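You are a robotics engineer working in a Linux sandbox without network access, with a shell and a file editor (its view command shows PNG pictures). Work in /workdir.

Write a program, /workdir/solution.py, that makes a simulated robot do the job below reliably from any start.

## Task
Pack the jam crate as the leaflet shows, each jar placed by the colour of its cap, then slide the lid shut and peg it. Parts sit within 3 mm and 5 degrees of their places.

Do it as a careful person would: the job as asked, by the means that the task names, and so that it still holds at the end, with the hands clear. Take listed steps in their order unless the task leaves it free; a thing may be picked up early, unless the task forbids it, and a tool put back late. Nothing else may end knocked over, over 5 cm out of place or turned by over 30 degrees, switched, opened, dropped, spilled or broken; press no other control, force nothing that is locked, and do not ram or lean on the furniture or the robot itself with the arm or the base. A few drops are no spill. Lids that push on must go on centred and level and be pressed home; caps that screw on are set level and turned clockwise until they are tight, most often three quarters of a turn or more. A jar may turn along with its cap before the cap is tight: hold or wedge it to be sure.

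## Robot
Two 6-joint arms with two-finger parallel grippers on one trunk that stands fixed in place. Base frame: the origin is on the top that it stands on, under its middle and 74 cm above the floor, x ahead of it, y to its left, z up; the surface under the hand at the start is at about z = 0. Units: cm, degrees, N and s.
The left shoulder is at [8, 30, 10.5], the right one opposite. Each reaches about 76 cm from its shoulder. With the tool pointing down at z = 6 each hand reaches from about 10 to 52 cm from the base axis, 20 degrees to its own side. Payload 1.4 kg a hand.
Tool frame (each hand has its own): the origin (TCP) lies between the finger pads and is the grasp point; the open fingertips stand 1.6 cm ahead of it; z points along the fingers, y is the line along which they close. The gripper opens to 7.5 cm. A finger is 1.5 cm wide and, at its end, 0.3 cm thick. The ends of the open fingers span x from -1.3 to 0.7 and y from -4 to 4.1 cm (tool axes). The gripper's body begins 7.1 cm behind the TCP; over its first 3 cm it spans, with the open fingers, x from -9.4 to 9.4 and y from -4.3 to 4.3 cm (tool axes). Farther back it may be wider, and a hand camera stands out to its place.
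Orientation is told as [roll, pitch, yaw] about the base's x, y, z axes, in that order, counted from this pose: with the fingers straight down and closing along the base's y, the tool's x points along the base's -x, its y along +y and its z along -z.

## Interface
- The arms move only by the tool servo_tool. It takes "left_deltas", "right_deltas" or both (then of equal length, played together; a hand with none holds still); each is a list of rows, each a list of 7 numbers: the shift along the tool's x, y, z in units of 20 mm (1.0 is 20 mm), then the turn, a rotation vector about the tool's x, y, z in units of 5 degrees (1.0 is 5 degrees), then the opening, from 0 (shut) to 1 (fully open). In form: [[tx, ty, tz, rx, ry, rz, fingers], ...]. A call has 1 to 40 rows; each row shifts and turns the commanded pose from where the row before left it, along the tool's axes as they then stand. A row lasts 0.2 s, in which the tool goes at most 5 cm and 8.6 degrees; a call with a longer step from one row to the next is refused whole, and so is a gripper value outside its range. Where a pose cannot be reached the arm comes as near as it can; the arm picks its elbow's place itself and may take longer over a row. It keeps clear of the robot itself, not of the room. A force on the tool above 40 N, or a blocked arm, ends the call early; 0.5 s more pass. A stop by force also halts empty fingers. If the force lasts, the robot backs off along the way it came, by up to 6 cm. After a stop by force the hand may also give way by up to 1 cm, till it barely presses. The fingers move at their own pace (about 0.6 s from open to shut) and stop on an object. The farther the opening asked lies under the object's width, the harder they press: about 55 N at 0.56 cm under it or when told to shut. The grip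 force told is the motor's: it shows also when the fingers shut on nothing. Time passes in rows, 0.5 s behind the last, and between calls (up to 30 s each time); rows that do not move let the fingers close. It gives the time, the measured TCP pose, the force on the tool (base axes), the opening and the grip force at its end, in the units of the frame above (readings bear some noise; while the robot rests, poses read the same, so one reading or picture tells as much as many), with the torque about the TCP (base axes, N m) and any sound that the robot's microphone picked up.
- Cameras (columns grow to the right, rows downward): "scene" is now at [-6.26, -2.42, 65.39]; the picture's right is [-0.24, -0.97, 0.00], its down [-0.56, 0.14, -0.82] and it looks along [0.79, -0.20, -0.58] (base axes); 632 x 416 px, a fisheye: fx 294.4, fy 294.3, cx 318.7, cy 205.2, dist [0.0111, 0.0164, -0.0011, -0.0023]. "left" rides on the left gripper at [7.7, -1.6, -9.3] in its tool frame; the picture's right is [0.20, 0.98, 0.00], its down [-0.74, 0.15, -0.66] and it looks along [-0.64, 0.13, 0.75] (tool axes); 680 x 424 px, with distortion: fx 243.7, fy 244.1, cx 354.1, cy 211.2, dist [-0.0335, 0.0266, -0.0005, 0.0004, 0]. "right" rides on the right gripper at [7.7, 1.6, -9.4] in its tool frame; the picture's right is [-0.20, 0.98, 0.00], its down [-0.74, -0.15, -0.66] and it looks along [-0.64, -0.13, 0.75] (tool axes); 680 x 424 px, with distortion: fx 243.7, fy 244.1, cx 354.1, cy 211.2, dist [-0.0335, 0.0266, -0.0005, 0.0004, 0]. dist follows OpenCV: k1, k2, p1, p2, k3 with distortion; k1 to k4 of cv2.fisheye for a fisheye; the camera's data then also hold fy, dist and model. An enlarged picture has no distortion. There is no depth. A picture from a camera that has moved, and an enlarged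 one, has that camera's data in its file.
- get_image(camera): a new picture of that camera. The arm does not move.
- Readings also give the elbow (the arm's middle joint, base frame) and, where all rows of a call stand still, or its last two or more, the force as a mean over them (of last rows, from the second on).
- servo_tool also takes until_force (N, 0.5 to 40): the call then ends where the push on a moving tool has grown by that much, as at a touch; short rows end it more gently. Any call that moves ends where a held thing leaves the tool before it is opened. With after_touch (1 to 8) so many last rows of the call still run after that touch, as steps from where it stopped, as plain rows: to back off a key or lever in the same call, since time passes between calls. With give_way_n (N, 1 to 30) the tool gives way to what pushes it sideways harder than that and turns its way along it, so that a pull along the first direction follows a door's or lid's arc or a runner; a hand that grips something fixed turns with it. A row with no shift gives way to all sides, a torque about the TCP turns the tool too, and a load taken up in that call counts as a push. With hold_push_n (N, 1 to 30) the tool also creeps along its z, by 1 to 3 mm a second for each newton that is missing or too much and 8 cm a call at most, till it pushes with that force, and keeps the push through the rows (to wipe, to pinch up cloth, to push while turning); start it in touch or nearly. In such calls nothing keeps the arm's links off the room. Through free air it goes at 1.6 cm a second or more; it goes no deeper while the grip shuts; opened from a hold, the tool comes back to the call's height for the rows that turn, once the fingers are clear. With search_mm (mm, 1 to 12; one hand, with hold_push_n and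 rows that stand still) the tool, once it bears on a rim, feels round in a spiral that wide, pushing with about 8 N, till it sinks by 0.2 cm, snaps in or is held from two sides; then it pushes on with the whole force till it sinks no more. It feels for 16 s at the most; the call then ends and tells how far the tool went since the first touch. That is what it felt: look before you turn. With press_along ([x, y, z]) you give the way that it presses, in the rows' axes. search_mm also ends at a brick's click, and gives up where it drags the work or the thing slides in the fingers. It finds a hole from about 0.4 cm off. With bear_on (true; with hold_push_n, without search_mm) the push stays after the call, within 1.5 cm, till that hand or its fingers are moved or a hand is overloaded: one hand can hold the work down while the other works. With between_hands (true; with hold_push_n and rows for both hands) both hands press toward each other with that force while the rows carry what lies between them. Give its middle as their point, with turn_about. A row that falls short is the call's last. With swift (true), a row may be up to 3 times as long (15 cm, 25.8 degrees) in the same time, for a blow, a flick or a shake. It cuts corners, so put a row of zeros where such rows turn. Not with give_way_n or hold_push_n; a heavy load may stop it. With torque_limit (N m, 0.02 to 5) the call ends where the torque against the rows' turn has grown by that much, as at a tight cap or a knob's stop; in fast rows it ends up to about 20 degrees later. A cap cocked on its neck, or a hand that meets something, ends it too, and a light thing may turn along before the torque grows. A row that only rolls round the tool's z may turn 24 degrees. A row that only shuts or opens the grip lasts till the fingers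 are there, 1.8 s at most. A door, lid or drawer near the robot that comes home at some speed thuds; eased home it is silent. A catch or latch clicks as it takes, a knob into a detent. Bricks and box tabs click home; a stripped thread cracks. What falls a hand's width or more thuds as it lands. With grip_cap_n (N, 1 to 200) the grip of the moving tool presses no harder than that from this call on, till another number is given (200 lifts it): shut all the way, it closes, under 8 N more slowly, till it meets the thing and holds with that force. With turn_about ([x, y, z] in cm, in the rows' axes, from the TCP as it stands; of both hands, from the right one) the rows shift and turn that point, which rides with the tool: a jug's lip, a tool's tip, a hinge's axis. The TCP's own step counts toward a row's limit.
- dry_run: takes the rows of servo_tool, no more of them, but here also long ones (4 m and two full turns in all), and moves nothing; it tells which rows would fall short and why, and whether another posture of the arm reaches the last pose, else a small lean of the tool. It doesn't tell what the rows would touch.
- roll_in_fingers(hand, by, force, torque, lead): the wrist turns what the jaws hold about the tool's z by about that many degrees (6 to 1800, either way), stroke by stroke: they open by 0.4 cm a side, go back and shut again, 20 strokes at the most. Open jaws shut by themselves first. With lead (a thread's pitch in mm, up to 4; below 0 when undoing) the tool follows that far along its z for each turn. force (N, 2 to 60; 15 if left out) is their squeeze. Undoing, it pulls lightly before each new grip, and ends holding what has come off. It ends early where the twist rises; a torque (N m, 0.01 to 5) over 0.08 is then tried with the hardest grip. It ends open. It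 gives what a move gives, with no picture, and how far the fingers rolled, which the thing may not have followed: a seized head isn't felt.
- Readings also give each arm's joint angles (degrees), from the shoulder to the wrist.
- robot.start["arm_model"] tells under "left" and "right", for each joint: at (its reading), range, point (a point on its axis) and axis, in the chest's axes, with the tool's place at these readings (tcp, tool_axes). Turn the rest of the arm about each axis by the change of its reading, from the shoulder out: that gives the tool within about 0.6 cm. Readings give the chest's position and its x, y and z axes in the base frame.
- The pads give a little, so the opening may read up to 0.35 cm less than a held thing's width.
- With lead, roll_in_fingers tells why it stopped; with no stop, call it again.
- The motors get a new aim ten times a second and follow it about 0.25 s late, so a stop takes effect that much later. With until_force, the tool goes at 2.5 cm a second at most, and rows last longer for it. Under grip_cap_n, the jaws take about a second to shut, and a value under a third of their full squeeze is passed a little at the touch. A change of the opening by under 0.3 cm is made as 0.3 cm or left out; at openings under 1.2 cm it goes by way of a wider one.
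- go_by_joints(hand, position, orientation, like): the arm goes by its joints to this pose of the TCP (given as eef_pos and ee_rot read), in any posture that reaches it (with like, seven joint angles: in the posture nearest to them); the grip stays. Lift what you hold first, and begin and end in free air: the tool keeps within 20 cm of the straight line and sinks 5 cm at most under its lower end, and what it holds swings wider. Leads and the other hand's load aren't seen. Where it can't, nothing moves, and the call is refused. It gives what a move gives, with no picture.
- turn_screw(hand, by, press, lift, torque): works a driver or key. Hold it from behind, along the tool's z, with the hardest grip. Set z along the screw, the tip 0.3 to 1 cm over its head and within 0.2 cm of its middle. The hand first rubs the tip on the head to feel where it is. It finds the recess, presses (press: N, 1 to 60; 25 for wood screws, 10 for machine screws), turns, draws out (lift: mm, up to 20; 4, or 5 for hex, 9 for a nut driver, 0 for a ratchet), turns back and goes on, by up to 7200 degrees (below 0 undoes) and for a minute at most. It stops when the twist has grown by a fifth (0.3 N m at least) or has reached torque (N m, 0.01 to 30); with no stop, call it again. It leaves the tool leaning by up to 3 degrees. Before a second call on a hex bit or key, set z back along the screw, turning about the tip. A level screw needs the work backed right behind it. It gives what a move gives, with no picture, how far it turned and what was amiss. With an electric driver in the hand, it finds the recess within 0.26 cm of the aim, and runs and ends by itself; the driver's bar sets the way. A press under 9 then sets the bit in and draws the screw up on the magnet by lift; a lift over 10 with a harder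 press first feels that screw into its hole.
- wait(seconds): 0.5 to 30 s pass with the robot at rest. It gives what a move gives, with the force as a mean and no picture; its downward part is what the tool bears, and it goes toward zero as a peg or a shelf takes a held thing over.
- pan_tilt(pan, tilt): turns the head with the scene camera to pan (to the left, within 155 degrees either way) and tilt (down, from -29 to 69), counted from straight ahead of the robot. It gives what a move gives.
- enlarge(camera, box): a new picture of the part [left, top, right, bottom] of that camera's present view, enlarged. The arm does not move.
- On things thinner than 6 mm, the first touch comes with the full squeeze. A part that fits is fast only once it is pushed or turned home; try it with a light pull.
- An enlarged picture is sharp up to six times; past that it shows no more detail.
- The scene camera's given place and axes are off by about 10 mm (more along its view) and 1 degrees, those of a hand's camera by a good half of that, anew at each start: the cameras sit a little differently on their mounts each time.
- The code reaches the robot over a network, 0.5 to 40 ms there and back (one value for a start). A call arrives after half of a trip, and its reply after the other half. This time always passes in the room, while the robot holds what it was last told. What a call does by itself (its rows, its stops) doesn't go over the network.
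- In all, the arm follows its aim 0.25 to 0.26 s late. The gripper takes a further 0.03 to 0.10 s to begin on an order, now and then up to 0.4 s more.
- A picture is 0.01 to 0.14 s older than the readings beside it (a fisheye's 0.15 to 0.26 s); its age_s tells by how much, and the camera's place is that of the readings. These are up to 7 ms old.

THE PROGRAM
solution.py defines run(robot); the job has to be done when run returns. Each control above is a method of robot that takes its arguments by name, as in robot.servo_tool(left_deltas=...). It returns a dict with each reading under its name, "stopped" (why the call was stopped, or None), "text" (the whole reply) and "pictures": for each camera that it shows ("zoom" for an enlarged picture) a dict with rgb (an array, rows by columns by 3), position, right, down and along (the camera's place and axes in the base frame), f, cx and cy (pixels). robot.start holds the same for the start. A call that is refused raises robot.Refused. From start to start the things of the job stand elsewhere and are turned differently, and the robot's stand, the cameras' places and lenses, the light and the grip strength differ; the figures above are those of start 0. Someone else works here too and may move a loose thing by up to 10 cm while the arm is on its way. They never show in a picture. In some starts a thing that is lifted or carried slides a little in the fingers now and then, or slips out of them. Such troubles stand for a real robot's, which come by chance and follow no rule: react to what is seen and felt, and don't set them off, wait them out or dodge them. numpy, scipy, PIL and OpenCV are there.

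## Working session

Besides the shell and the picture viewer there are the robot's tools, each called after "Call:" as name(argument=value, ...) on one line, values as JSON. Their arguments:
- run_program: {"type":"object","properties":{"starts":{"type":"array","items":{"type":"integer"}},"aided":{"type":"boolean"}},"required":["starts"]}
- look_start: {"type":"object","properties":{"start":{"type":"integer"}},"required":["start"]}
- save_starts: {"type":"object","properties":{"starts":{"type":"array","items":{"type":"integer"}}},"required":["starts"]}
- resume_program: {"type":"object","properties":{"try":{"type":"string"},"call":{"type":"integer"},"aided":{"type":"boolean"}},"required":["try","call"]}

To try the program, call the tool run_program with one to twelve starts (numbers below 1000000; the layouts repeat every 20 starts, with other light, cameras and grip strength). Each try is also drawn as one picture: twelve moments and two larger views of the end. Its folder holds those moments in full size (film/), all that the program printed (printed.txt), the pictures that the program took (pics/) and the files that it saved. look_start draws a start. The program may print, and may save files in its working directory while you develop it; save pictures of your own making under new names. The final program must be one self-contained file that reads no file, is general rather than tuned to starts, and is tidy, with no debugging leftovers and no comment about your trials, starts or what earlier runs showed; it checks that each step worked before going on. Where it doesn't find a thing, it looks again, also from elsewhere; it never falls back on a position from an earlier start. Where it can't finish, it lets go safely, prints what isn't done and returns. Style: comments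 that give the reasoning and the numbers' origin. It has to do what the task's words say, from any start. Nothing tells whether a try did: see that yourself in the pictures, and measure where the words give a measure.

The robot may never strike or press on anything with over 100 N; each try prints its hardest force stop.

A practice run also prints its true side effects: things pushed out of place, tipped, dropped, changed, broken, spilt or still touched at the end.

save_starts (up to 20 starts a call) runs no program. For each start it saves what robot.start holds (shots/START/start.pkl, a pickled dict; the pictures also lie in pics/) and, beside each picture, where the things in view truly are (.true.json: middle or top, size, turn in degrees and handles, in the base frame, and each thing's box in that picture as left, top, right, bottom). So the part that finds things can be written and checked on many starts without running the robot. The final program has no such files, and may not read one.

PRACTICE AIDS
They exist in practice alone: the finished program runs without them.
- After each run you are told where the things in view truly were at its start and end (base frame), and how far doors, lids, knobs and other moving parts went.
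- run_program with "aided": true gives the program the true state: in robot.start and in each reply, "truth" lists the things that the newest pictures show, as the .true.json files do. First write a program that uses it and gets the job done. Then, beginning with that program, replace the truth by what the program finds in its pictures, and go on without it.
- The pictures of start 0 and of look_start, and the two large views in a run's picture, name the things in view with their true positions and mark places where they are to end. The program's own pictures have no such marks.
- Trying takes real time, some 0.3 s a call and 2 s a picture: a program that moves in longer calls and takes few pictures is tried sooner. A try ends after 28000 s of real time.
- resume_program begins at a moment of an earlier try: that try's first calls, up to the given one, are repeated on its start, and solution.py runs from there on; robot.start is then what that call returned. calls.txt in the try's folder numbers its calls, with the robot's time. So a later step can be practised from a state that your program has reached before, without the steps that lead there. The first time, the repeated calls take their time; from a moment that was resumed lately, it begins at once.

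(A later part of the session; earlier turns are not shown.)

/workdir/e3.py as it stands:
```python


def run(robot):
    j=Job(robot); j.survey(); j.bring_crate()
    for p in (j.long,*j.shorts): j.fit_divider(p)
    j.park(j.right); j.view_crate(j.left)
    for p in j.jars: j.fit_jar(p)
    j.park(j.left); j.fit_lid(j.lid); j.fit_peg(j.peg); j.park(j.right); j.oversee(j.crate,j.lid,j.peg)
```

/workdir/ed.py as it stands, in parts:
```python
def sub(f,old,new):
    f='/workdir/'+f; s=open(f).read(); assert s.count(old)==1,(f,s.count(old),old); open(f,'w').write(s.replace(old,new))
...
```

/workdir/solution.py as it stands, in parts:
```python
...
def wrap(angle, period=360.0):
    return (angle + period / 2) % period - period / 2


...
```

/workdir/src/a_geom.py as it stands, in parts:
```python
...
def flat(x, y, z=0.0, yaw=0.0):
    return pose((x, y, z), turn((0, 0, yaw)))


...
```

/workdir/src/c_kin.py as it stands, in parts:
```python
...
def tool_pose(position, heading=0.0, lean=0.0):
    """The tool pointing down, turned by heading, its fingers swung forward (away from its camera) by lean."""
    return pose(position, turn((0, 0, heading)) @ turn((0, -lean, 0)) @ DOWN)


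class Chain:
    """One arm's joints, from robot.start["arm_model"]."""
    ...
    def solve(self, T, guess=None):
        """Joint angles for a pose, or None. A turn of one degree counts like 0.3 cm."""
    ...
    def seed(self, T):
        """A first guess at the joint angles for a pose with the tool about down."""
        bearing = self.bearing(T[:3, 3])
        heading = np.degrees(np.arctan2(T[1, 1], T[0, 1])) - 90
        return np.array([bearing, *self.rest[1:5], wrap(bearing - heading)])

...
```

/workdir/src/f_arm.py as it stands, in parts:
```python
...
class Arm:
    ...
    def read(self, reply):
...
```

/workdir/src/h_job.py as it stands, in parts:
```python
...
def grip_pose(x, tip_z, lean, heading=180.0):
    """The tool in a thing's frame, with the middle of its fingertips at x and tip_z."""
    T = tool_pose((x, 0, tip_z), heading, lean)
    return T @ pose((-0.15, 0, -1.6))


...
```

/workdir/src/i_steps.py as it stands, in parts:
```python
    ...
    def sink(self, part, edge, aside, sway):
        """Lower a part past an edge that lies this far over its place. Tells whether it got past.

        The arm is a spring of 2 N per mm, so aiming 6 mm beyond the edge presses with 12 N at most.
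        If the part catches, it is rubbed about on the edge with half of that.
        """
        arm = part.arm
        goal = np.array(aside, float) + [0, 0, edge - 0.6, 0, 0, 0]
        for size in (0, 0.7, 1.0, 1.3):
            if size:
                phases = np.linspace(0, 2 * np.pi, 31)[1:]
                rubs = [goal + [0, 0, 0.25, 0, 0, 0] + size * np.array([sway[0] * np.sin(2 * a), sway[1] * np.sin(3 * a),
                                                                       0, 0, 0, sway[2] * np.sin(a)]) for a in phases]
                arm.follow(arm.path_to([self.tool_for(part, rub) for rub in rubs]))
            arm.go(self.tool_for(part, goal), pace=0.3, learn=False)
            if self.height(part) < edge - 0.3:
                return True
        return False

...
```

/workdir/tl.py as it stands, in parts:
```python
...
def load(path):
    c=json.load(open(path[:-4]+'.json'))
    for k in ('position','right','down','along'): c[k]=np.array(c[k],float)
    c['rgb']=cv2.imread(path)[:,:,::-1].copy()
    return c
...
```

```bash
cd /workdir && cat debug.py mock.py ed.py lg.sh rs.sh tr.py
```

```text
# ---- development aids
import pickle, time as _time, os as _os
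np.set_printoptions(precision=2, suppress=True, linewidth=200)
LOGF = open('log.txt', 'w')
def log(*a): print(*a, file=LOGF, flush=True)
class Spy:
    last_truth = None
    def __init__(s, robot): s._r, s.n, s.start, s.Refused, s.truth, s.replies, s.t = robot, 0, robot.start, robot.Refused, {}, [], 0
    def __getattr__(s, name):
        def call(**kw):
            r = getattr(s._r, name)(**kw); s.n += 1; s.t = r.get('time', s.t)
            if r.get('stopped'): log(s.n, 'STOPPED', r['stopped'])
            extra = [l for l in r['text'].split('\n') if any(w in l for w in ('sound', 'heard', 'thud', 'click', 'out of reach', 'microphone'))]
            if extra: log(s.n, 'TEXT', extra)
            if 'pictures' in r and r['pictures']: s.last_truth = r.get('truth')
            s.replies.append((name, {k: v for k, v in r.items() if k != 'pictures'}))
            return r
        return call
NAMES = {'crate': 'jam crate', 'red jar': 'strawberry', 'yellow jar': 'quince', 'purple jar': 'plum', 'green jar': 'gooseberry', 'orange jar': 'apricot', 'blue jar': 'blueberry', 'lid': 'sliding lid', 'peg': 'lid peg', 'long divider': 'long div', 'short divider 1': 'short div', 'short divider 2': 'short div'}
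def true_of(thing):
    tr = getattr(SPY, 'last_truth', None)
    if isinstance(tr, dict): tr = tr.get('things')
    c = [t for t in (tr or []) if NAMES.get(thing.name, '?') in t['name'] and 'leaflet' not in t['name']]
    mid = carry(thing.pose(), (thing.shape.corners.min(0) + thing.shape.corners.max(0)) / 2)
    return min(c, key=lambda t: length(np.array(t['centre']) - mid), default=None), mid
_Fit_init, _Fit_accept = Fit.__init__, Fit.accept
DRAWN = {}
def _init(self, thing, camera, picture, screens, leeway=(0,) * 6, **kw):
    t = _time.time(); _Fit_init(self, thing, camera, picture, screens, leeway, **kw)
    log(f'{SPY.n:4d} fit {thing.name:16s} share {self.share:.2f} n {self.count:3d} odd {self.oddness:5.1f} shift', self.shift, f'{_time.time() - t:.1f}s')
    self._pic, self._screens = picture, screens
def _accept(self):
    _Fit_accept(self); p = self._pic
    if not hasattr(p, 'drawn'): p.drawn = cv2.resize(p.rgb[:, :, ::-1].copy(), None, fx=1.5, fy=1.5, interpolation=cv2.INTER_CUBIC); p.number = SPY.n
    P, _, _ = self.thing.shape.samples(p, self.pose, 4, self._screens)
    for u in (p.pixels(carry(self.pose, P)) + .5) * 1.5 - .5: cv2.circle(p.drawn, (int(round(u[0])), int(round(u[1]))), 1, (255, 255, 0), -1)
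    cv2.imwrite(f'ov_{p.number:03d}.jpg', p.drawn)
    t, mid = true_of(self.thing)
    if t is not None and JOB:
        c, _ = true_of(JOB[0].crate); rel = ''
        if c is not None and self.thing is not JOB[0].crate and JOB[0].crate.rest is not None:
            mine = carry(inverse(JOB[0].crate.pose()), mid); C = flat(*c['centre'][:2], 0, c['yaw'])
            rel = f"in crate {mine} true {carry(inverse(C), t['centre'])} yaw {t.get('yaw')} tilt {t.get('tilt')}"
        log('         ok: world err', mid - t['centre'], f"yaw err {wrap(yaw_of(self.thing.pose()) - (t.get('yaw') or 0), 180):.1f}", rel)
Fit.__init__, Fit.accept = _init, _accept
JOB = []
def probe(j, tag, *parts, box=None):
    if box is None: j.head.look(j.crate.pose()[:2, 3], 13)
    else: j.head.look(carry(j.crate.pose(), box[0])[:2], box[1])
    c, _ = true_of(j.crate); C = flat(*c['centre'][:2], 0, c['yaw']); out = []
    for p in parts:
        t, mid = true_of(p)
        if t: out.append(f"| {p.name[:3]} {(carry(inverse(C), t['centre']) - p.place[:3, 3])[:2]}" + (f" yaw {wrap(t['yaw'] - c['yaw'] - 90, 180)}" if 'short' in p.name else ''))
    log(SPY.n, 'PROBE', tag, 'crate', c['centre'][:2], c['yaw'], *out)
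def frames_of(j):
    d = {t.name: t for t in j.things}; d.update(mount=j.head.mount, zoom=j.head.camera)
    for a in (j.left, j.right): d.update({a.side: a, a.side + 'cam': a.camera, a.side + 'fing': a.fingers})
    return d
def checkpoint(j):
    d = frames_of(j); names = {id(f): n for n, f in d.items()}; st = dict(x=j.belief.x, spread=j.belief.spread, wide=j.head.wide.__dict__, n=SPY.n, frames={})
    for n, f in d.items():
        if isinstance(f, Arm): st['frames'][n] = dict({k: v for k, v in f.__dict__.items() if k in 'load lag lag_spread angles opening aim aim_known reading gap force'.split()}, held=f.held and f.held.name)
        else: st['frames'][n] = dict(own=f.own, parent=names.get(id(f.parent)), rest=f.rest, fitted=getattr(f, 'fitted', None))
    pickle.dump(st, open(f'ck_{SPY.n:03d}.pkl', 'wb'))
def restore(robot, folder, n):
    robot.start = pickle.load(open(f'{folder}/start.pkl', 'rb')); pickle.dump(robot.start, open('start.pkl', 'wb'))
    j = Job(robot); st = pickle.load(open(f'{folder}/ck_{n:03d}.pkl', 'rb')); d = frames_of(j); robot.n = n
    j.belief.x, j.belief.spread = st['x'], st['spread']; j.head.wide = Picture.__new__(Picture); j.head.wide.__dict__.update(st['wide'])
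    for k, v in st['frames'].items():
        d[k].__dict__.update({a: d.get(b) if a in ('parent', 'held') else b for a, b in v.items()})
    return j
def _trace(cls, name):
    f = getattr(cls, name)
    def g(self, *a, **k):
        log(f'{SPY.n:4d} t={SPY.t:.0f} >', name, *[getattr(x, 'name', getattr(x, 'side', x if np.isscalar(x) else '')) for x in a])
        if name.startswith(('fit_', 'insert_')): checkpoint(self)
        r = f(self, *a, **k)
        if name in ('sink', 'seat', 'line_up'): log('       ', name, r, 'offset', self.offset(a[0]), f'height {self.height(a[0]):.2f}')
        if name == 'let_go' and 'jar' in a[0].name and SPY.last_truth: probe(self, 'jars', *[p for p in self.jars if p.fitted], *self.shorts)
        return r
    setattr(cls, name, g)
for _n in 'survey bring_crate view_crate pick bring line_up fit_divider fit_jar fit_lid fit_peg insert_divider insert_jar insert_lid insert_peg start_lid recover sink seat let_go'.split():
    if hasattr(Job, _n): _trace(Job, _n)
_go = Arm.go
def _g(self, *poses, **k):
    _go(self, *poses, **k); T = self.pose(); W = poses[-1]
    log(f'{SPY.n:4d} go {self.side}', W[:3, 3], 'miss', T[:3, 3] - W[:3, 3], turn_of(T @ inverse(W)), 'F', self.force, 'gap', self.gap)
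Arm.go = _g
LAGS = []; _ll = Arm.learn_lag
def _l(self, lags, causes, travel):
    LAGS.append((self.side, self.held and self.held.name, lags, causes, travel, self.chain.levers(self.angles, (0, 0, 3.5)))); _ll(self, lags, causes, travel)
Arm.learn_lag = _l
_Job_init = Job.__init__
def _ji(self, robot): _Job_init(self, robot); JOB.append(self)
Job.__init__ = _ji
_run = run
def run(robot):
    global SPY
    SPY = Spy(robot); t = _time.time(); pickle.dump(robot.start, open('start.pkl', 'wb'))
    try: _run(SPY)
    finally:
        log('real time', round(_time.time() - t)); pickle.dump(SPY.replies, open('replies.pkl', 'wb')); pickle.dump(LAGS, open('lags.pkl', 'wb'))
"""Kinematic smoke test: perfect arms, fits that confirm the belief. usage: mock.py layouts.."""
import sys,pickle,json,os,traceback,time
import numpy as np
src=open('/workdir/solution.py').read()
os.makedirs('/tmp/mock',exist_ok=True); os.chdir('/tmp/mock')
G={}; exec(compile(src,'/workdir/solution.py','exec'),G); globals().update({k:v for k,v in G.items() if not k.startswith('__')})
def fake_search(sight,spread,**k):
    n=len(sight.samples(np.zeros(6))[0])
    return np.zeros(6),np.linalg.inv(np.linalg.inv(spread)+np.eye(6)*100),(1.0,n)
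G['search']=fake_search
def fake_sweep(picture,camera,shape,z,area,yaws,count):
    ext=np.ptp(shape.corners,axis=0)
    if abs(ext[0]-5.4)<.3: return [flat(*t['centre'][:2],z) for t in TR if 'jam jar' in t['name']]
    t=min([t for t in TR if t.get('size') and 'divider' not in t['name']],key=lambda t:abs(np.array(t['size'][:2])-ext[:2]).sum())
    if G['JOB'] and t['name']=='jam crate' and hasattr(G['JOB'][-1],'_crate'): return [G['JOB'][-1]._crate]
    return [flat(*t['centre'][:2],z,t['yaw'])]
G['sweep']=fake_sweep
HUE=dict(strawberry=4,quince=47,plum=275,gooseberry=121,apricot=29,blueberry=218)
def fake_colour(picture,points):
    p=carry(picture.told,points.mean(0)); J=G['JOB'][-1]
    if abs(p[1])<12:
        j=min(J.jars,key=lambda j:length(j.pose()[:2,3]-p[:2])); return np.array([CAP_HUES[j.name.split()[0]],.8,.7])
    t=min([t for t in TR if 'jam jar' in t['name']],key=lambda t:length(np.array(t['centre'])-p)); return np.array([HUE[t['name'].split()[0]],.8,.7])
G['colour_at']=fake_colour
class Refused(Exception): pass
class Robot:
    Refused=Refused
    def __init__(s,n):
        s.start=pickle.load(open(f'/workdir/shots/{n}/start.pkl','rb')); s.ch={k:Chain(s.start,k) for k in ('left','right')}
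        s.q={k:c.rest.copy() for k,c in s.ch.items()}; s.T={k:c.tool for k,c in s.ch.items()}; s.gap=dict(left=7.5,right=7.5); s.t=0; s.calls=0; s.pics=0
        s.scene=json.load(open('/workdir/runs/009_start16/pics/008_scene.json')); s.scene['rgb']=np.zeros((416,632,3),np.uint8)
        s.zoom=json.load(open('/workdir/runs/009_start16/pics/009_zoom.json')); s.zoom['rgb']=np.zeros((632,632,3),np.uint8); s.low=99
    def reply(s):
        r=dict(stopped=None,text='',time=s.t); s.calls+=1
        for k in s.T:
            r[k+'_eef_pos']=s.T[k][:3,3].tolist(); r[k+'_ee_rot']=Rotation.from_matrix(s.T[k][:3,:3]@DOWN).as_euler('xyz',degrees=True).tolist()
            q=np.zeros(7); q[s.ch[k].real]=s.q[k]; r[k+'_joint angles']=q.tolist(); r[k+'_force']=[0,0,0]; r[k+'_finger_gap']=s.gap[k]; r[k+'_finger_force']=0
        return r
    def to(s,k,T):
        q=s.ch[k].solve(T,s.q[k]); assert q is not None and s.ch[k].room(q)>-.01,('reach',k,T[:3,3],q)
        s.q[k],s.T[k]=q,T
    def servo_tool(s,**kw):
        for k in s.T:
            rows=kw.get(k+'_deltas',[]); assert len(rows)<=40
            for r in rows:
                r=np.array(r); assert length(r[:3])*2<=5.001 and length(r[3:6])*5<=8.6,r
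                s.to(k,s.T[k]@nudge(np.r_[r[:3]*2,r[3:6]*5])); s.t+=.2
                w=0
                if G['JOB']:
                    J=G['JOB'][-1]; a=getattr(J,k); tcp=a.pose_at(s.q[k],J.belief.x)[:3,3]
                    if tcp[2]<8.5 and abs(carry(inverse(J.crate.pose()),tcp)[:2]-0).max()>6 and not J.long.fitted and length(tcp[:2]-J.crate.pose()[:2,3])<11: w=1.0
                    for p in J.kit+J.jars:
                        if p.rest is not None and (length((p.pose()@p.grip)[:3,3]-tcp)<(2.5 if 'jar' in p.name else 1.2) or p is a.held): w=p.width
                s.gap[k]=max(r[6]*7.5,w if s.gap[k]>=w-1e-6 else 0)
        s.t+=.5; return s.reply()
    def go_by_joints(s,hand,position,orientation,**k):
        s.to(hand,pose(position,Rotation.from_euler('xyz',orientation,degrees=True).as_matrix()@DOWN)); return s.reply()
    def pan_tilt(s,**k): return s.reply()
    def wait(s,seconds): s.t+=seconds; return s.reply()
    def get_image(s,camera): s.pics+=1; return dict(text='',pictures={camera:s.scene if camera=='scene' else s.start['pictures'][camera]})
    def enlarge(s,camera,box): s.pics+=1; return dict(text='',pictures={'zoom':s.zoom if camera=='scene' else s.start['pictures'][camera]})
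G['Fit'].accept=G['_Fit_accept']
_ai=Arm.__init__
def ai(self,*a): _ai(self,*a); self.lag[:]=0; self.lag_spread*=1e-6
Arm.__init__=ai
for n in map(int,sys.argv[1:]):
    TR=[]
    for f in ('scene','left','right'): TR+=[t for t in json.load(open(f'/workdir/shots/{n}/pics/000_{f}.true.json'))['things'] if not any(t['centre']==u['centre'] for u in TR)]
    G['JOB'].clear(); r=Robot(n); t=time.time()
    try: G['run'](r)
    except Exception: print(''.join(traceback.format_exc().splitlines(True)[-7:]))
    print('layout',n,'robot time',round(r.t),'calls',r.calls,'pics',r.pics,'cpu',round(time.time()-t))
def sub(f,old,new):
    f='/workdir/'+f; s=open(f).read(); assert s.count(old)==1,(f,s.count(old),old); open(f,'w').write(s.replace(old,new))
def cut(f,start,end,new):
    """replace from start up to (not including) end"""
    f='/workdir/'+f; s=open(f).read(); i=s.index(start); j=len(s) if end is None else s.index(end,i+1); open(f,'w').write(s[:i]+new+s[j:])
#!/bin/bash
# lg.sh RUN from to : compact log
awk -v a=$2 -v b=$3 '{n=$1+0; if($1 ~ /^[0-9]+$/) cur=n; if(cur>=a && cur<=b) print}' runs/$1*/log.txt | sed -e 's/  */ /g' -e 's/\[ /[/g' -e 's/ \]/]/g' -e 's/ [0-9.]*s$//' -e 's/ ok: world err.*yaw err [-0-9.]*/   ok/' | grep -v '^   ok *$' | cut -c1-170
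#!/bin/bash
# rs.sh RUNDIR N 'python statements using j' : build a resuming solution.py
cd /workdir
printf '\n\ndef run(robot):\n    j = restore(robot, "/workdir/runs/%s", %s)\n    %s\n' "$1" "$2" "$3" > e5.py
cat src/*.py e5.py debug.py > solution.py
import pickle,sys,glob,numpy as np
for run in sys.argv[1:]:
  for d in sorted(glob.glob(f'/workdir/runs/{run}*')):
    R=pickle.load(open(d+'/replies.pkl','rb')); last={}; out=[]
    for i,(n,r) in enumerate(R,1):
        tr=r.get('truth')
        if isinstance(tr,dict): tr=tr.get('things')
        for t in tr or []:
            if t['name']=='jam crate' and (np.abs(np.r_[t['centre'],t['yaw']/5]-last.get('c',0)).max()>.25): last['c']=np.r_[t['centre'],t['yaw']/5]; out.append(f"{i}:{t['centre'][:2]},{t['yaw']}")
    print(d.split('/')[-1],'crate',' '.join(out))
```

View /workdir/start0/pics/000_scene.png

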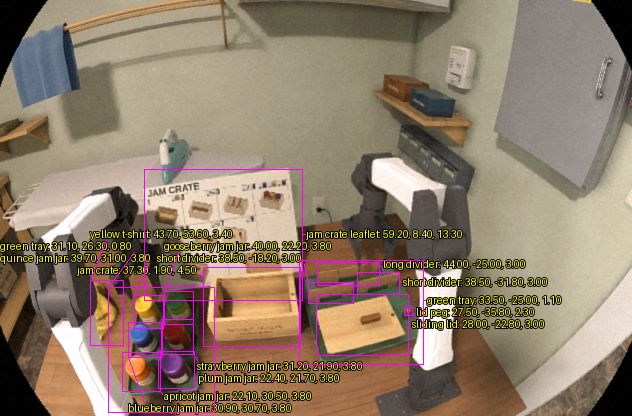

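```bash
cd /workdir && cat > t1.py <<'E'
import pickle,numpy as np,glob
src=''.join(open(f).read() for f in sorted(glob.glob('/workdir/src/*.py')))
exec(src)
np.set_printoptions(precision=1,suppress=True,linewidth=200)
st=pickle.load(open('shots/3/start.pkl','rb')); c=Chain(st,'left'); print(c.limits.T)
for cx,cy in((22,2.5),(23,2.5),(25,0),(23,6)):
  C=flat(cx,cy,0,-90)
  for side in(1,-1):
   for phi in (45,40,35,-135,-140):
    out=[]
    for z in(0.6,6,10.2):
      T=C@flat(-6.1,side*3.05,z,-phi*side)@grip_pose(0,5.7,0,0)
      q=c.solve(T,c.seed(T)); out.append(q)
    print(cx,cy,side,phi,T[:3,3],*out)
E
python3 t1.py
```

```text
[[-148.  -88.    2.  -88.    2. -118.]
 [ 173.  118.  175.   88.  178.  118.]]
22 2.5 1 45 [24.9  8.5 17.5] [ 57.3   5.5 109.4  65.1  90.  282.3] [ 57.3   4.4  98.2  77.4  90.  282.3] [ 57.3   5.4  87.5  87.1  90.  282.3]
22 2.5 1 40 [25.   8.5 17.5] [ 57.1   6.3 108.5  65.2  90.  287.1] [ 57.1   5.3  97.3  77.5  90.  287.1] [ 57.1   6.3  86.6  87.2  90.  287.1]
22 2.5 1 35 [25.   8.5 17.5] [ 56.8   7.1 107.6  65.3  90.  291.8] [ 56.8   6.1  96.4  77.6  90.  291.8] [ 56.8   7.1  85.6  87.3  90.  291.8]
22 2.5 1 -135 [25.2  8.7 17.5] [ 39.3   4.3 110.6  65.   90.   84.3] [39.3  3.3 99.4 77.3 90.  84.3] [39.3  4.3 88.8 87.  90.  84.3]
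22 2.5 1 -140 [25.1  8.7 17.5] [ 39.2   3.5 111.5  65.   90.   89.2] [ 39.2   2.4 100.3  77.3  90.   89.2] [39.2  3.4 89.7 86.9 90.  89.2]
22 2.5 -1 45 [19.1  8.5 17.5] [ 56.7   5.8 109.   65.2  90.   11.7] [56.7  4.8 97.8 77.4 90.  11.7] [56.7  5.8 87.1 87.1 90.  11.7]
22 2.5 -1 40 [19.   8.5 17.5] [ 57.5   6.  108.8  65.2  90.    7.5] [57.5  5.  97.6 77.4 90.   7.5] [57.5  6.  86.9 87.1 90.   7.5]
22 2.5 -1 35 [19.   8.5 17.5] [ 58.3   6.1 108.7  65.2  90.    3.3] [58.3  5.1 97.5 77.4 90.   3.3] [58.3  6.  86.8 87.2 90.   3.3]
22 2.5 -1 -135 [18.8  8.7 17.5] [ 61.9 -13.7 127.1  66.6  90.  196.9] [ 61.9 -14.4 115.3  79.1  90.  196.9] [ 61.9 -13.2 104.8  88.4  90.  196.9]
22 2.5 -1 -140 [18.9  8.7 17.5] [ 60.8 -13.9 127.2  66.7  90.  190.8] [ 60.8 -14.6 115.5  79.2  90.  190.8] [ 60.8 -13.4 104.9  88.5  90.  190.8]
23 2.5 1 45 [25.9  8.5 17.5] [ 55.6   6.6 108.1  65.3  90.  280.6] [ 55.6   5.7  96.8  77.5  90.  280.6] [ 55.6   6.6  86.1  87.2  90.  280.6]
23 2.5 1 40 [26.   8.5 17.5] [ 55.5   7.5 107.1  65.4  90.  285.5] [ 55.5   6.5  95.9  77.6  90.  285.5] [ 55.5   7.5  85.2  87.3  90.  285.5]
23 2.5 1 35 [26.   8.5 17.5] [ 55.2   8.3 106.2  65.5  90.  290.2] [ 55.2   7.3  95.   77.7  90.  290.2] [ 55.2   8.4  84.2  87.5  90.  290.2]
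23 2.5 1 -135 [26.2  8.7 17.5] [ 38.    6.  108.8  65.2  90.   83. ] [38.   5.  97.6 77.4 90.  83. ] [38.   6.  86.9 87.1 90.  83. ]
23 2.5 1 -140 [26.1  8.7 17.5] [ 38.    5.2 109.7  65.1  90.   88. ] [38.   4.1 98.5 77.4 90.  88. ] [38.   5.1 87.8 87.1 90.  88. ]
23 2.5 -1 45 [20.1  8.5 17.5] [ 55.1   7.  107.6  65.3  90.   10.1] [55.1  6.1 96.4 77.5 90.  10.1] [55.1  7.1 85.7 87.3 90.  10.1]
23 2.5 -1 40 [20.   8.5 17.5] [ 55.9   7.2 107.5  65.3  90.    5.9] [55.9  6.2 96.3 77.6 90.   5.9] [55.9  7.2 85.5 87.3 90.   5.9]
23 2.5 -1 35 [20.   8.5 17.5] [ 56.6   7.2 107.4  65.4  90.    1.6] [56.6  6.2 96.2 77.6 90.   1.6] [56.6  7.2 85.5 87.3 90.   1.6]
23 2.5 -1 -135 [19.8  8.7 17.5] [ 59.5 -12.5 126.2  66.3  90.  194.5] [ 59.5 -13.3 114.5  78.8  90.  194.5] [ 59.5 -12.2 104.   88.2  90.  194.5]
23 2.5 -1 -140 [19.9  8.7 17.5] [ 58.4 -12.7 126.4  66.4  90.  188.4] [ 58.4 -13.5 114.6  78.9  90.  188.4] [ 58.4 -12.3 104.1  88.2  90.  188.4]
25 0 1 45 [27.9  6.  17.5] [ 55.2  13.5 100.   66.5  90.  280.2] [ 55.2  12.7  88.6  78.7  90.  280.2] [ 55.2  14.   77.4  88.6  90.  280.2]
25 0 1 40 [28.   6.  17.5] [ 55.1  14.3  99.   66.8  90.  285.1] [ 55.1  13.6  87.5  78.9  90.  285.1] [ 55.1  14.9  76.2  88.9  90.  285.1]
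25 0 1 35 [28.   6.  17.5] [ 54.9  15.1  97.9  67.   90.  289.9] [ 54.9  14.4  86.5  79.1  90.  289.9] [ 54.9  15.8  75.1  89.1  90.  289.9]
25 0 1 -135 [28.2  6.2 17.5] [ 39.3  12.7 101.   66.4  90.   84.3] [39.3 11.9 89.6 78.5 90.  84.3] [39.3 13.1 78.5 88.4 90.  84.3]
25 0 1 -140 [28.1  6.2 17.5] [ 39.3  11.8 102.   66.2  90.   89.3] [39.3 11.  90.7 78.3 90.  89.3] [39.3 12.2 79.6 88.2 90.  89.3]
25 0 -1 45 [22.1  6.  17.5] [54.8 13.9 99.5 66.7 90.   9.8] [54.8 13.1 88.1 78.8 90.   9.8] [54.8 14.4 76.9 88.7 90.   9.8]
25 0 -1 40 [22.   6.  17.5] [55.4 14.  99.4 66.7 90.   5.4] [55.4 13.2 87.9 78.8 90.   5.4] [55.4 14.5 76.7 88.8 90.   5.4]
25 0 -1 35 [22.   6.  17.5] [56.1 14.  99.3 66.7 90.   1.1] [56.1 13.3 87.9 78.8 90.   1.1] [56.1 14.6 76.6 88.8 90.   1.1]
25 0 -1 -135 [21.8  6.2 17.5] [ 58.4  -5.3 120.2  65.1  90.  193.4] [ 58.4  -6.4 108.8  77.6  90.  193.4] [ 58.4  -5.4  98.3  87.1  90.  193.4]
25 0 -1 -140 [21.9  6.2 17.5] [ 57.5  -5.5 120.4  65.2  90.  187.5] [ 57.5  -6.5 108.9  77.6  90.  187.5] [ 57.5  -5.5  98.5  87.1  90.  187.5]
23 6 1 45 [25.9 12.  17.5] [ 51.4   0.6 114.5  64.9  90.  276.5] [ 51.4  -0.5 103.3  77.2  90.  276.5] [ 51.4   0.4  92.7  86.8  90.  276.5]
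23 6 1 40 [26.  12.  17.5] [ 51.3   1.4 113.7  64.9  90.  281.3] [ 51.3   0.4 102.4  77.2  90.  281.3] [ 51.3   1.3  91.9  86.8  90.  281.3]
23 6 1 35 [26.  12.  17.5] [ 51.1   2.3 112.8  64.9  90.  286.1] [ 51.1   1.2 101.6  77.2  90.  286.1] [ 51.1   2.1  91.   86.9  90.  286.1]
23 6 1 -135 [26.2 12.2 17.5] [ 32.3   1.7 113.4  64.9  90.   77.3] [ 32.3   0.6 102.2  77.2  90.   77.3] [32.3  1.5 91.6 86.8 90.  77.3]
23 6 1 -140 [26.1 12.2 17.5] [ 32.1   0.8 114.3  64.9  90.   82.1] [ 32.1  -0.2 103.   77.2  90.   82.1] [32.1  0.7 92.5 86.8 90.  82.1]
23 6 -1 45 [20.1 12.  17.5] [ 50.9   1.  114.1  64.9  90.    5.9] [ 50.9  -0.  102.8  77.2  90.    5.9] [50.9  0.9 92.3 86.8 90.   5.9]
23 6 -1 40 [20.  12.  17.5] [ 51.7   1.1 114.   64.9  90.    1.7] [ 51.7   0.  102.8  77.2  90.    1.7] [51.7  0.9 92.2 86.8 90.   1.7]
23 6 -1 35 [20.  12.  17.5] [ 52.6   1.1 114.   64.9  90.   -2.4] [ 52.6   0.  102.8  77.2  90.   -2.4] [52.6  0.9 92.2 86.8 90.  -2.4]
23 6 -1 -135 [19.8 12.2 17.5] [ 53.9 -19.5 131.1  68.3  90.  188.9] [ 53.9 -19.8 119.1  80.8  90.  188.9] [ 53.9 -18.4 108.4  89.9  90.  188.9]
23 6 -1 -140 [19.9 12.2 17.5] [ 52.6 -19.6 131.2  68.4  90.  182.6] [ 52.6 -19.9 119.1  80.8  90.  182.6] [ 52.6 -18.4 108.5  90.   90.  182.6]
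```

```bash
cd /workdir && cat > t1.py <<'E'
import pickle,numpy as np,glob
src=''.join(open(f).read() for f in sorted(glob.glob('/workdir/src/*.py')))
exec(src)
np.set_printoptions(precision=2,suppress=True,linewidth=200)
st=pickle.load(open('shots/3/start.pkl','rb'))
for s in('left','right'):
    c=Chain(st,s); print(c.axes,c.rest,c.limits.T)
    for p in((30,10,10),(30,-10,10),(25,39,15),(25,-39,15)):
      for h in(0,40):
        T=tool_pose(p,h,0); print(s,p,h,c.seed(T),c.solve(T,c.seed(T)))
E
python3 t1.py
```

```text
[[ 0.    0.   -1.  ]
 [ 0.01  1.    0.  ]
 [ 0.01  1.    0.  ]
 [ 0.01  1.    0.  ]
 [ 1.   -0.01 -0.02]
 [ 0.02  0.01  1.  ]] [ 0.52 25.24 77.8  78.31 89.59  0.61] [[-148.  -88.    2.  -88.    2. -118.]
 [ 173.  118.  175.   88.  178.  118.]]
left (30, 10, 10) 0 [-39.82  25.24  77.8   78.31  89.59 -39.82] [35.17 16.64 91.14 72.23 90.   35.18]
left (30, 10, 10) 40 [-39.82  25.24  77.8   78.31  89.59 -79.82] [32.13 11.33 97.79 70.88 90.   72.13]
left (30, -10, 10) 0 [-59.05  25.24  77.8   78.31  89.59 -59.05] None
left (30, -10, 10) 40 [-59.05  25.24  77.8   78.31  89.59 -99.05] [53.66 48.02 42.28 89.71 90.   93.66]
left (25, 39, 15) 0 [25.36 25.24 77.8  78.31 89.59 25.36] [-21.05  -4.5  103.24  81.27  90.   -21.04]
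left (25, 39, 15) 40 [ 25.36  25.24  77.8   78.31  89.59 -14.64] [-27.87  -3.99 102.77  81.23  90.    12.13]
left (25, -39, 15) 0 [-74.61  25.24  77.8   78.31  89.59 -74.61] None
left (25, -39, 15) 40 [ -74.61   25.24   77.8    78.31   89.59 -114.61] None
[[ 0.    0.    1.  ]
 [-0.01  1.    0.  ]
 [-0.01  1.    0.  ]
 [-0.01  1.    0.  ]
 [-1.   -0.01  0.02]
 [-0.02  0.01 -1.  ]] [ 0.51 26.23 73.72 81.45 89.43  0.52] [[-148.  -88.    2.  -88.    2. -118.]
 [ 173.  118.  175.   88.  178.  118.]]
right (30, 10, 10) 0 [59.05 26.23 73.72 81.45 89.43 59.05] None
right (30, 10, 10) 40 [59.05 26.23 73.72 81.45 89.43 19.05] None
right (30, -10, 10) 0 [39.82 26.23 73.72 81.45 89.43 39.82] [35.16 16.66 91.13 72.22 90.   35.16]
right (30, -10, 10) 40 [39.82 26.23 73.72 81.45 89.43 -0.18] [39.83 18.68 88.46 72.87 90.   -0.16]
right (25, 39, 15) 0 [74.61 26.23 73.72 81.45 89.43 74.61] None
right (25, 39, 15) 40 [74.61 26.23 73.72 81.45 89.43 34.61] None
right (25, -39, 15) 0 [-25.36  26.23  73.72  81.45  89.43 -25.36] [-21.05  -4.48 103.22  81.26  90.   -21.05]
right (25, -39, 15) 40 [-25.36  26.23  73.72  81.45  89.43 -65.36] [-15.43  -8.51 106.77  81.74  90.   -55.43]
```

```bash
cd /workdir && python3 - <<'E'
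from ed import *
sub('src/c_kin.py','''        return np.array([bearing, *self.rest[1:5], wrap(bearing - heading)])''','''        mirror = np.sign(self.axes[0, 2])
        return np.array([mirror * bearing, *self.rest[1:5], mirror * wrap(bearing - heading)])''')
sub('src/i_steps.py','''        The arm is a spring of 2 N per mm, so aiming 6 mm beyond the edge presses with 12 N at most.
        If the part catches, it is rubbed about on the edge with half of that.''','''        The arm is a spring of under 1 N per mm, so aiming 6 mm beyond the edge presses with about 5 N.
        If the part catches, it is rubbed about on the edge with half of that.''')
E
cat src/*.py e3.py debug.py > solution.py; nproc; for l in "0 1 2 3 4" "5 6 7 8 9" "10 11 12 13 14" "15 16 17 18 19"; do python3 mock.py $l & done; wait
```

```text
2
layout 10 robot time 385 calls 208 pics 142 cpu 32
layout 11 robot time 389 calls 209 pics 142 cpu 33
layout 12 robot time 395 calls 208 pics 142 cpu 34
layout 13 robot time 385 calls 208 pics 142 cpu 32
layout 14 robot time 379 calls 208 pics 142 cpu 32
layout 5 robot time 396 calls 209 pics 142 cpu 32
layout 6 robot time 395 calls 208 pics 142 cpu 33
layout 7 robot time 390 calls 208 pics 142 cpu 34
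layout 8 robot time 389 calls 208 pics 142 cpu 32
layout 9 robot time 394 calls 208 pics 142 cpu 32
layout 15 robot time 387 calls 208 pics 142 cpu 32
layout 16 robot time 420 calls 219 pics 147 cpu 35
layout 17 robot time 389 calls 208 pics 142 cpu 33
layout 18 robot time 384 calls 208 pics 142 cpu 34
layout 19 robot time 394 calls 208 pics 142 cpu 30
layout 0 robot time 387 calls 208 pics 142 cpu 33
layout 1 robot time 393 calls 208 pics 142 cpu 34
layout 2 robot time 394 calls 208 pics 142 cpu 33
layout 3 robot time 391 calls 208 pics 142 cpu 33
layout 4 robot time 394 calls 208 pics 142 cpu 30
```

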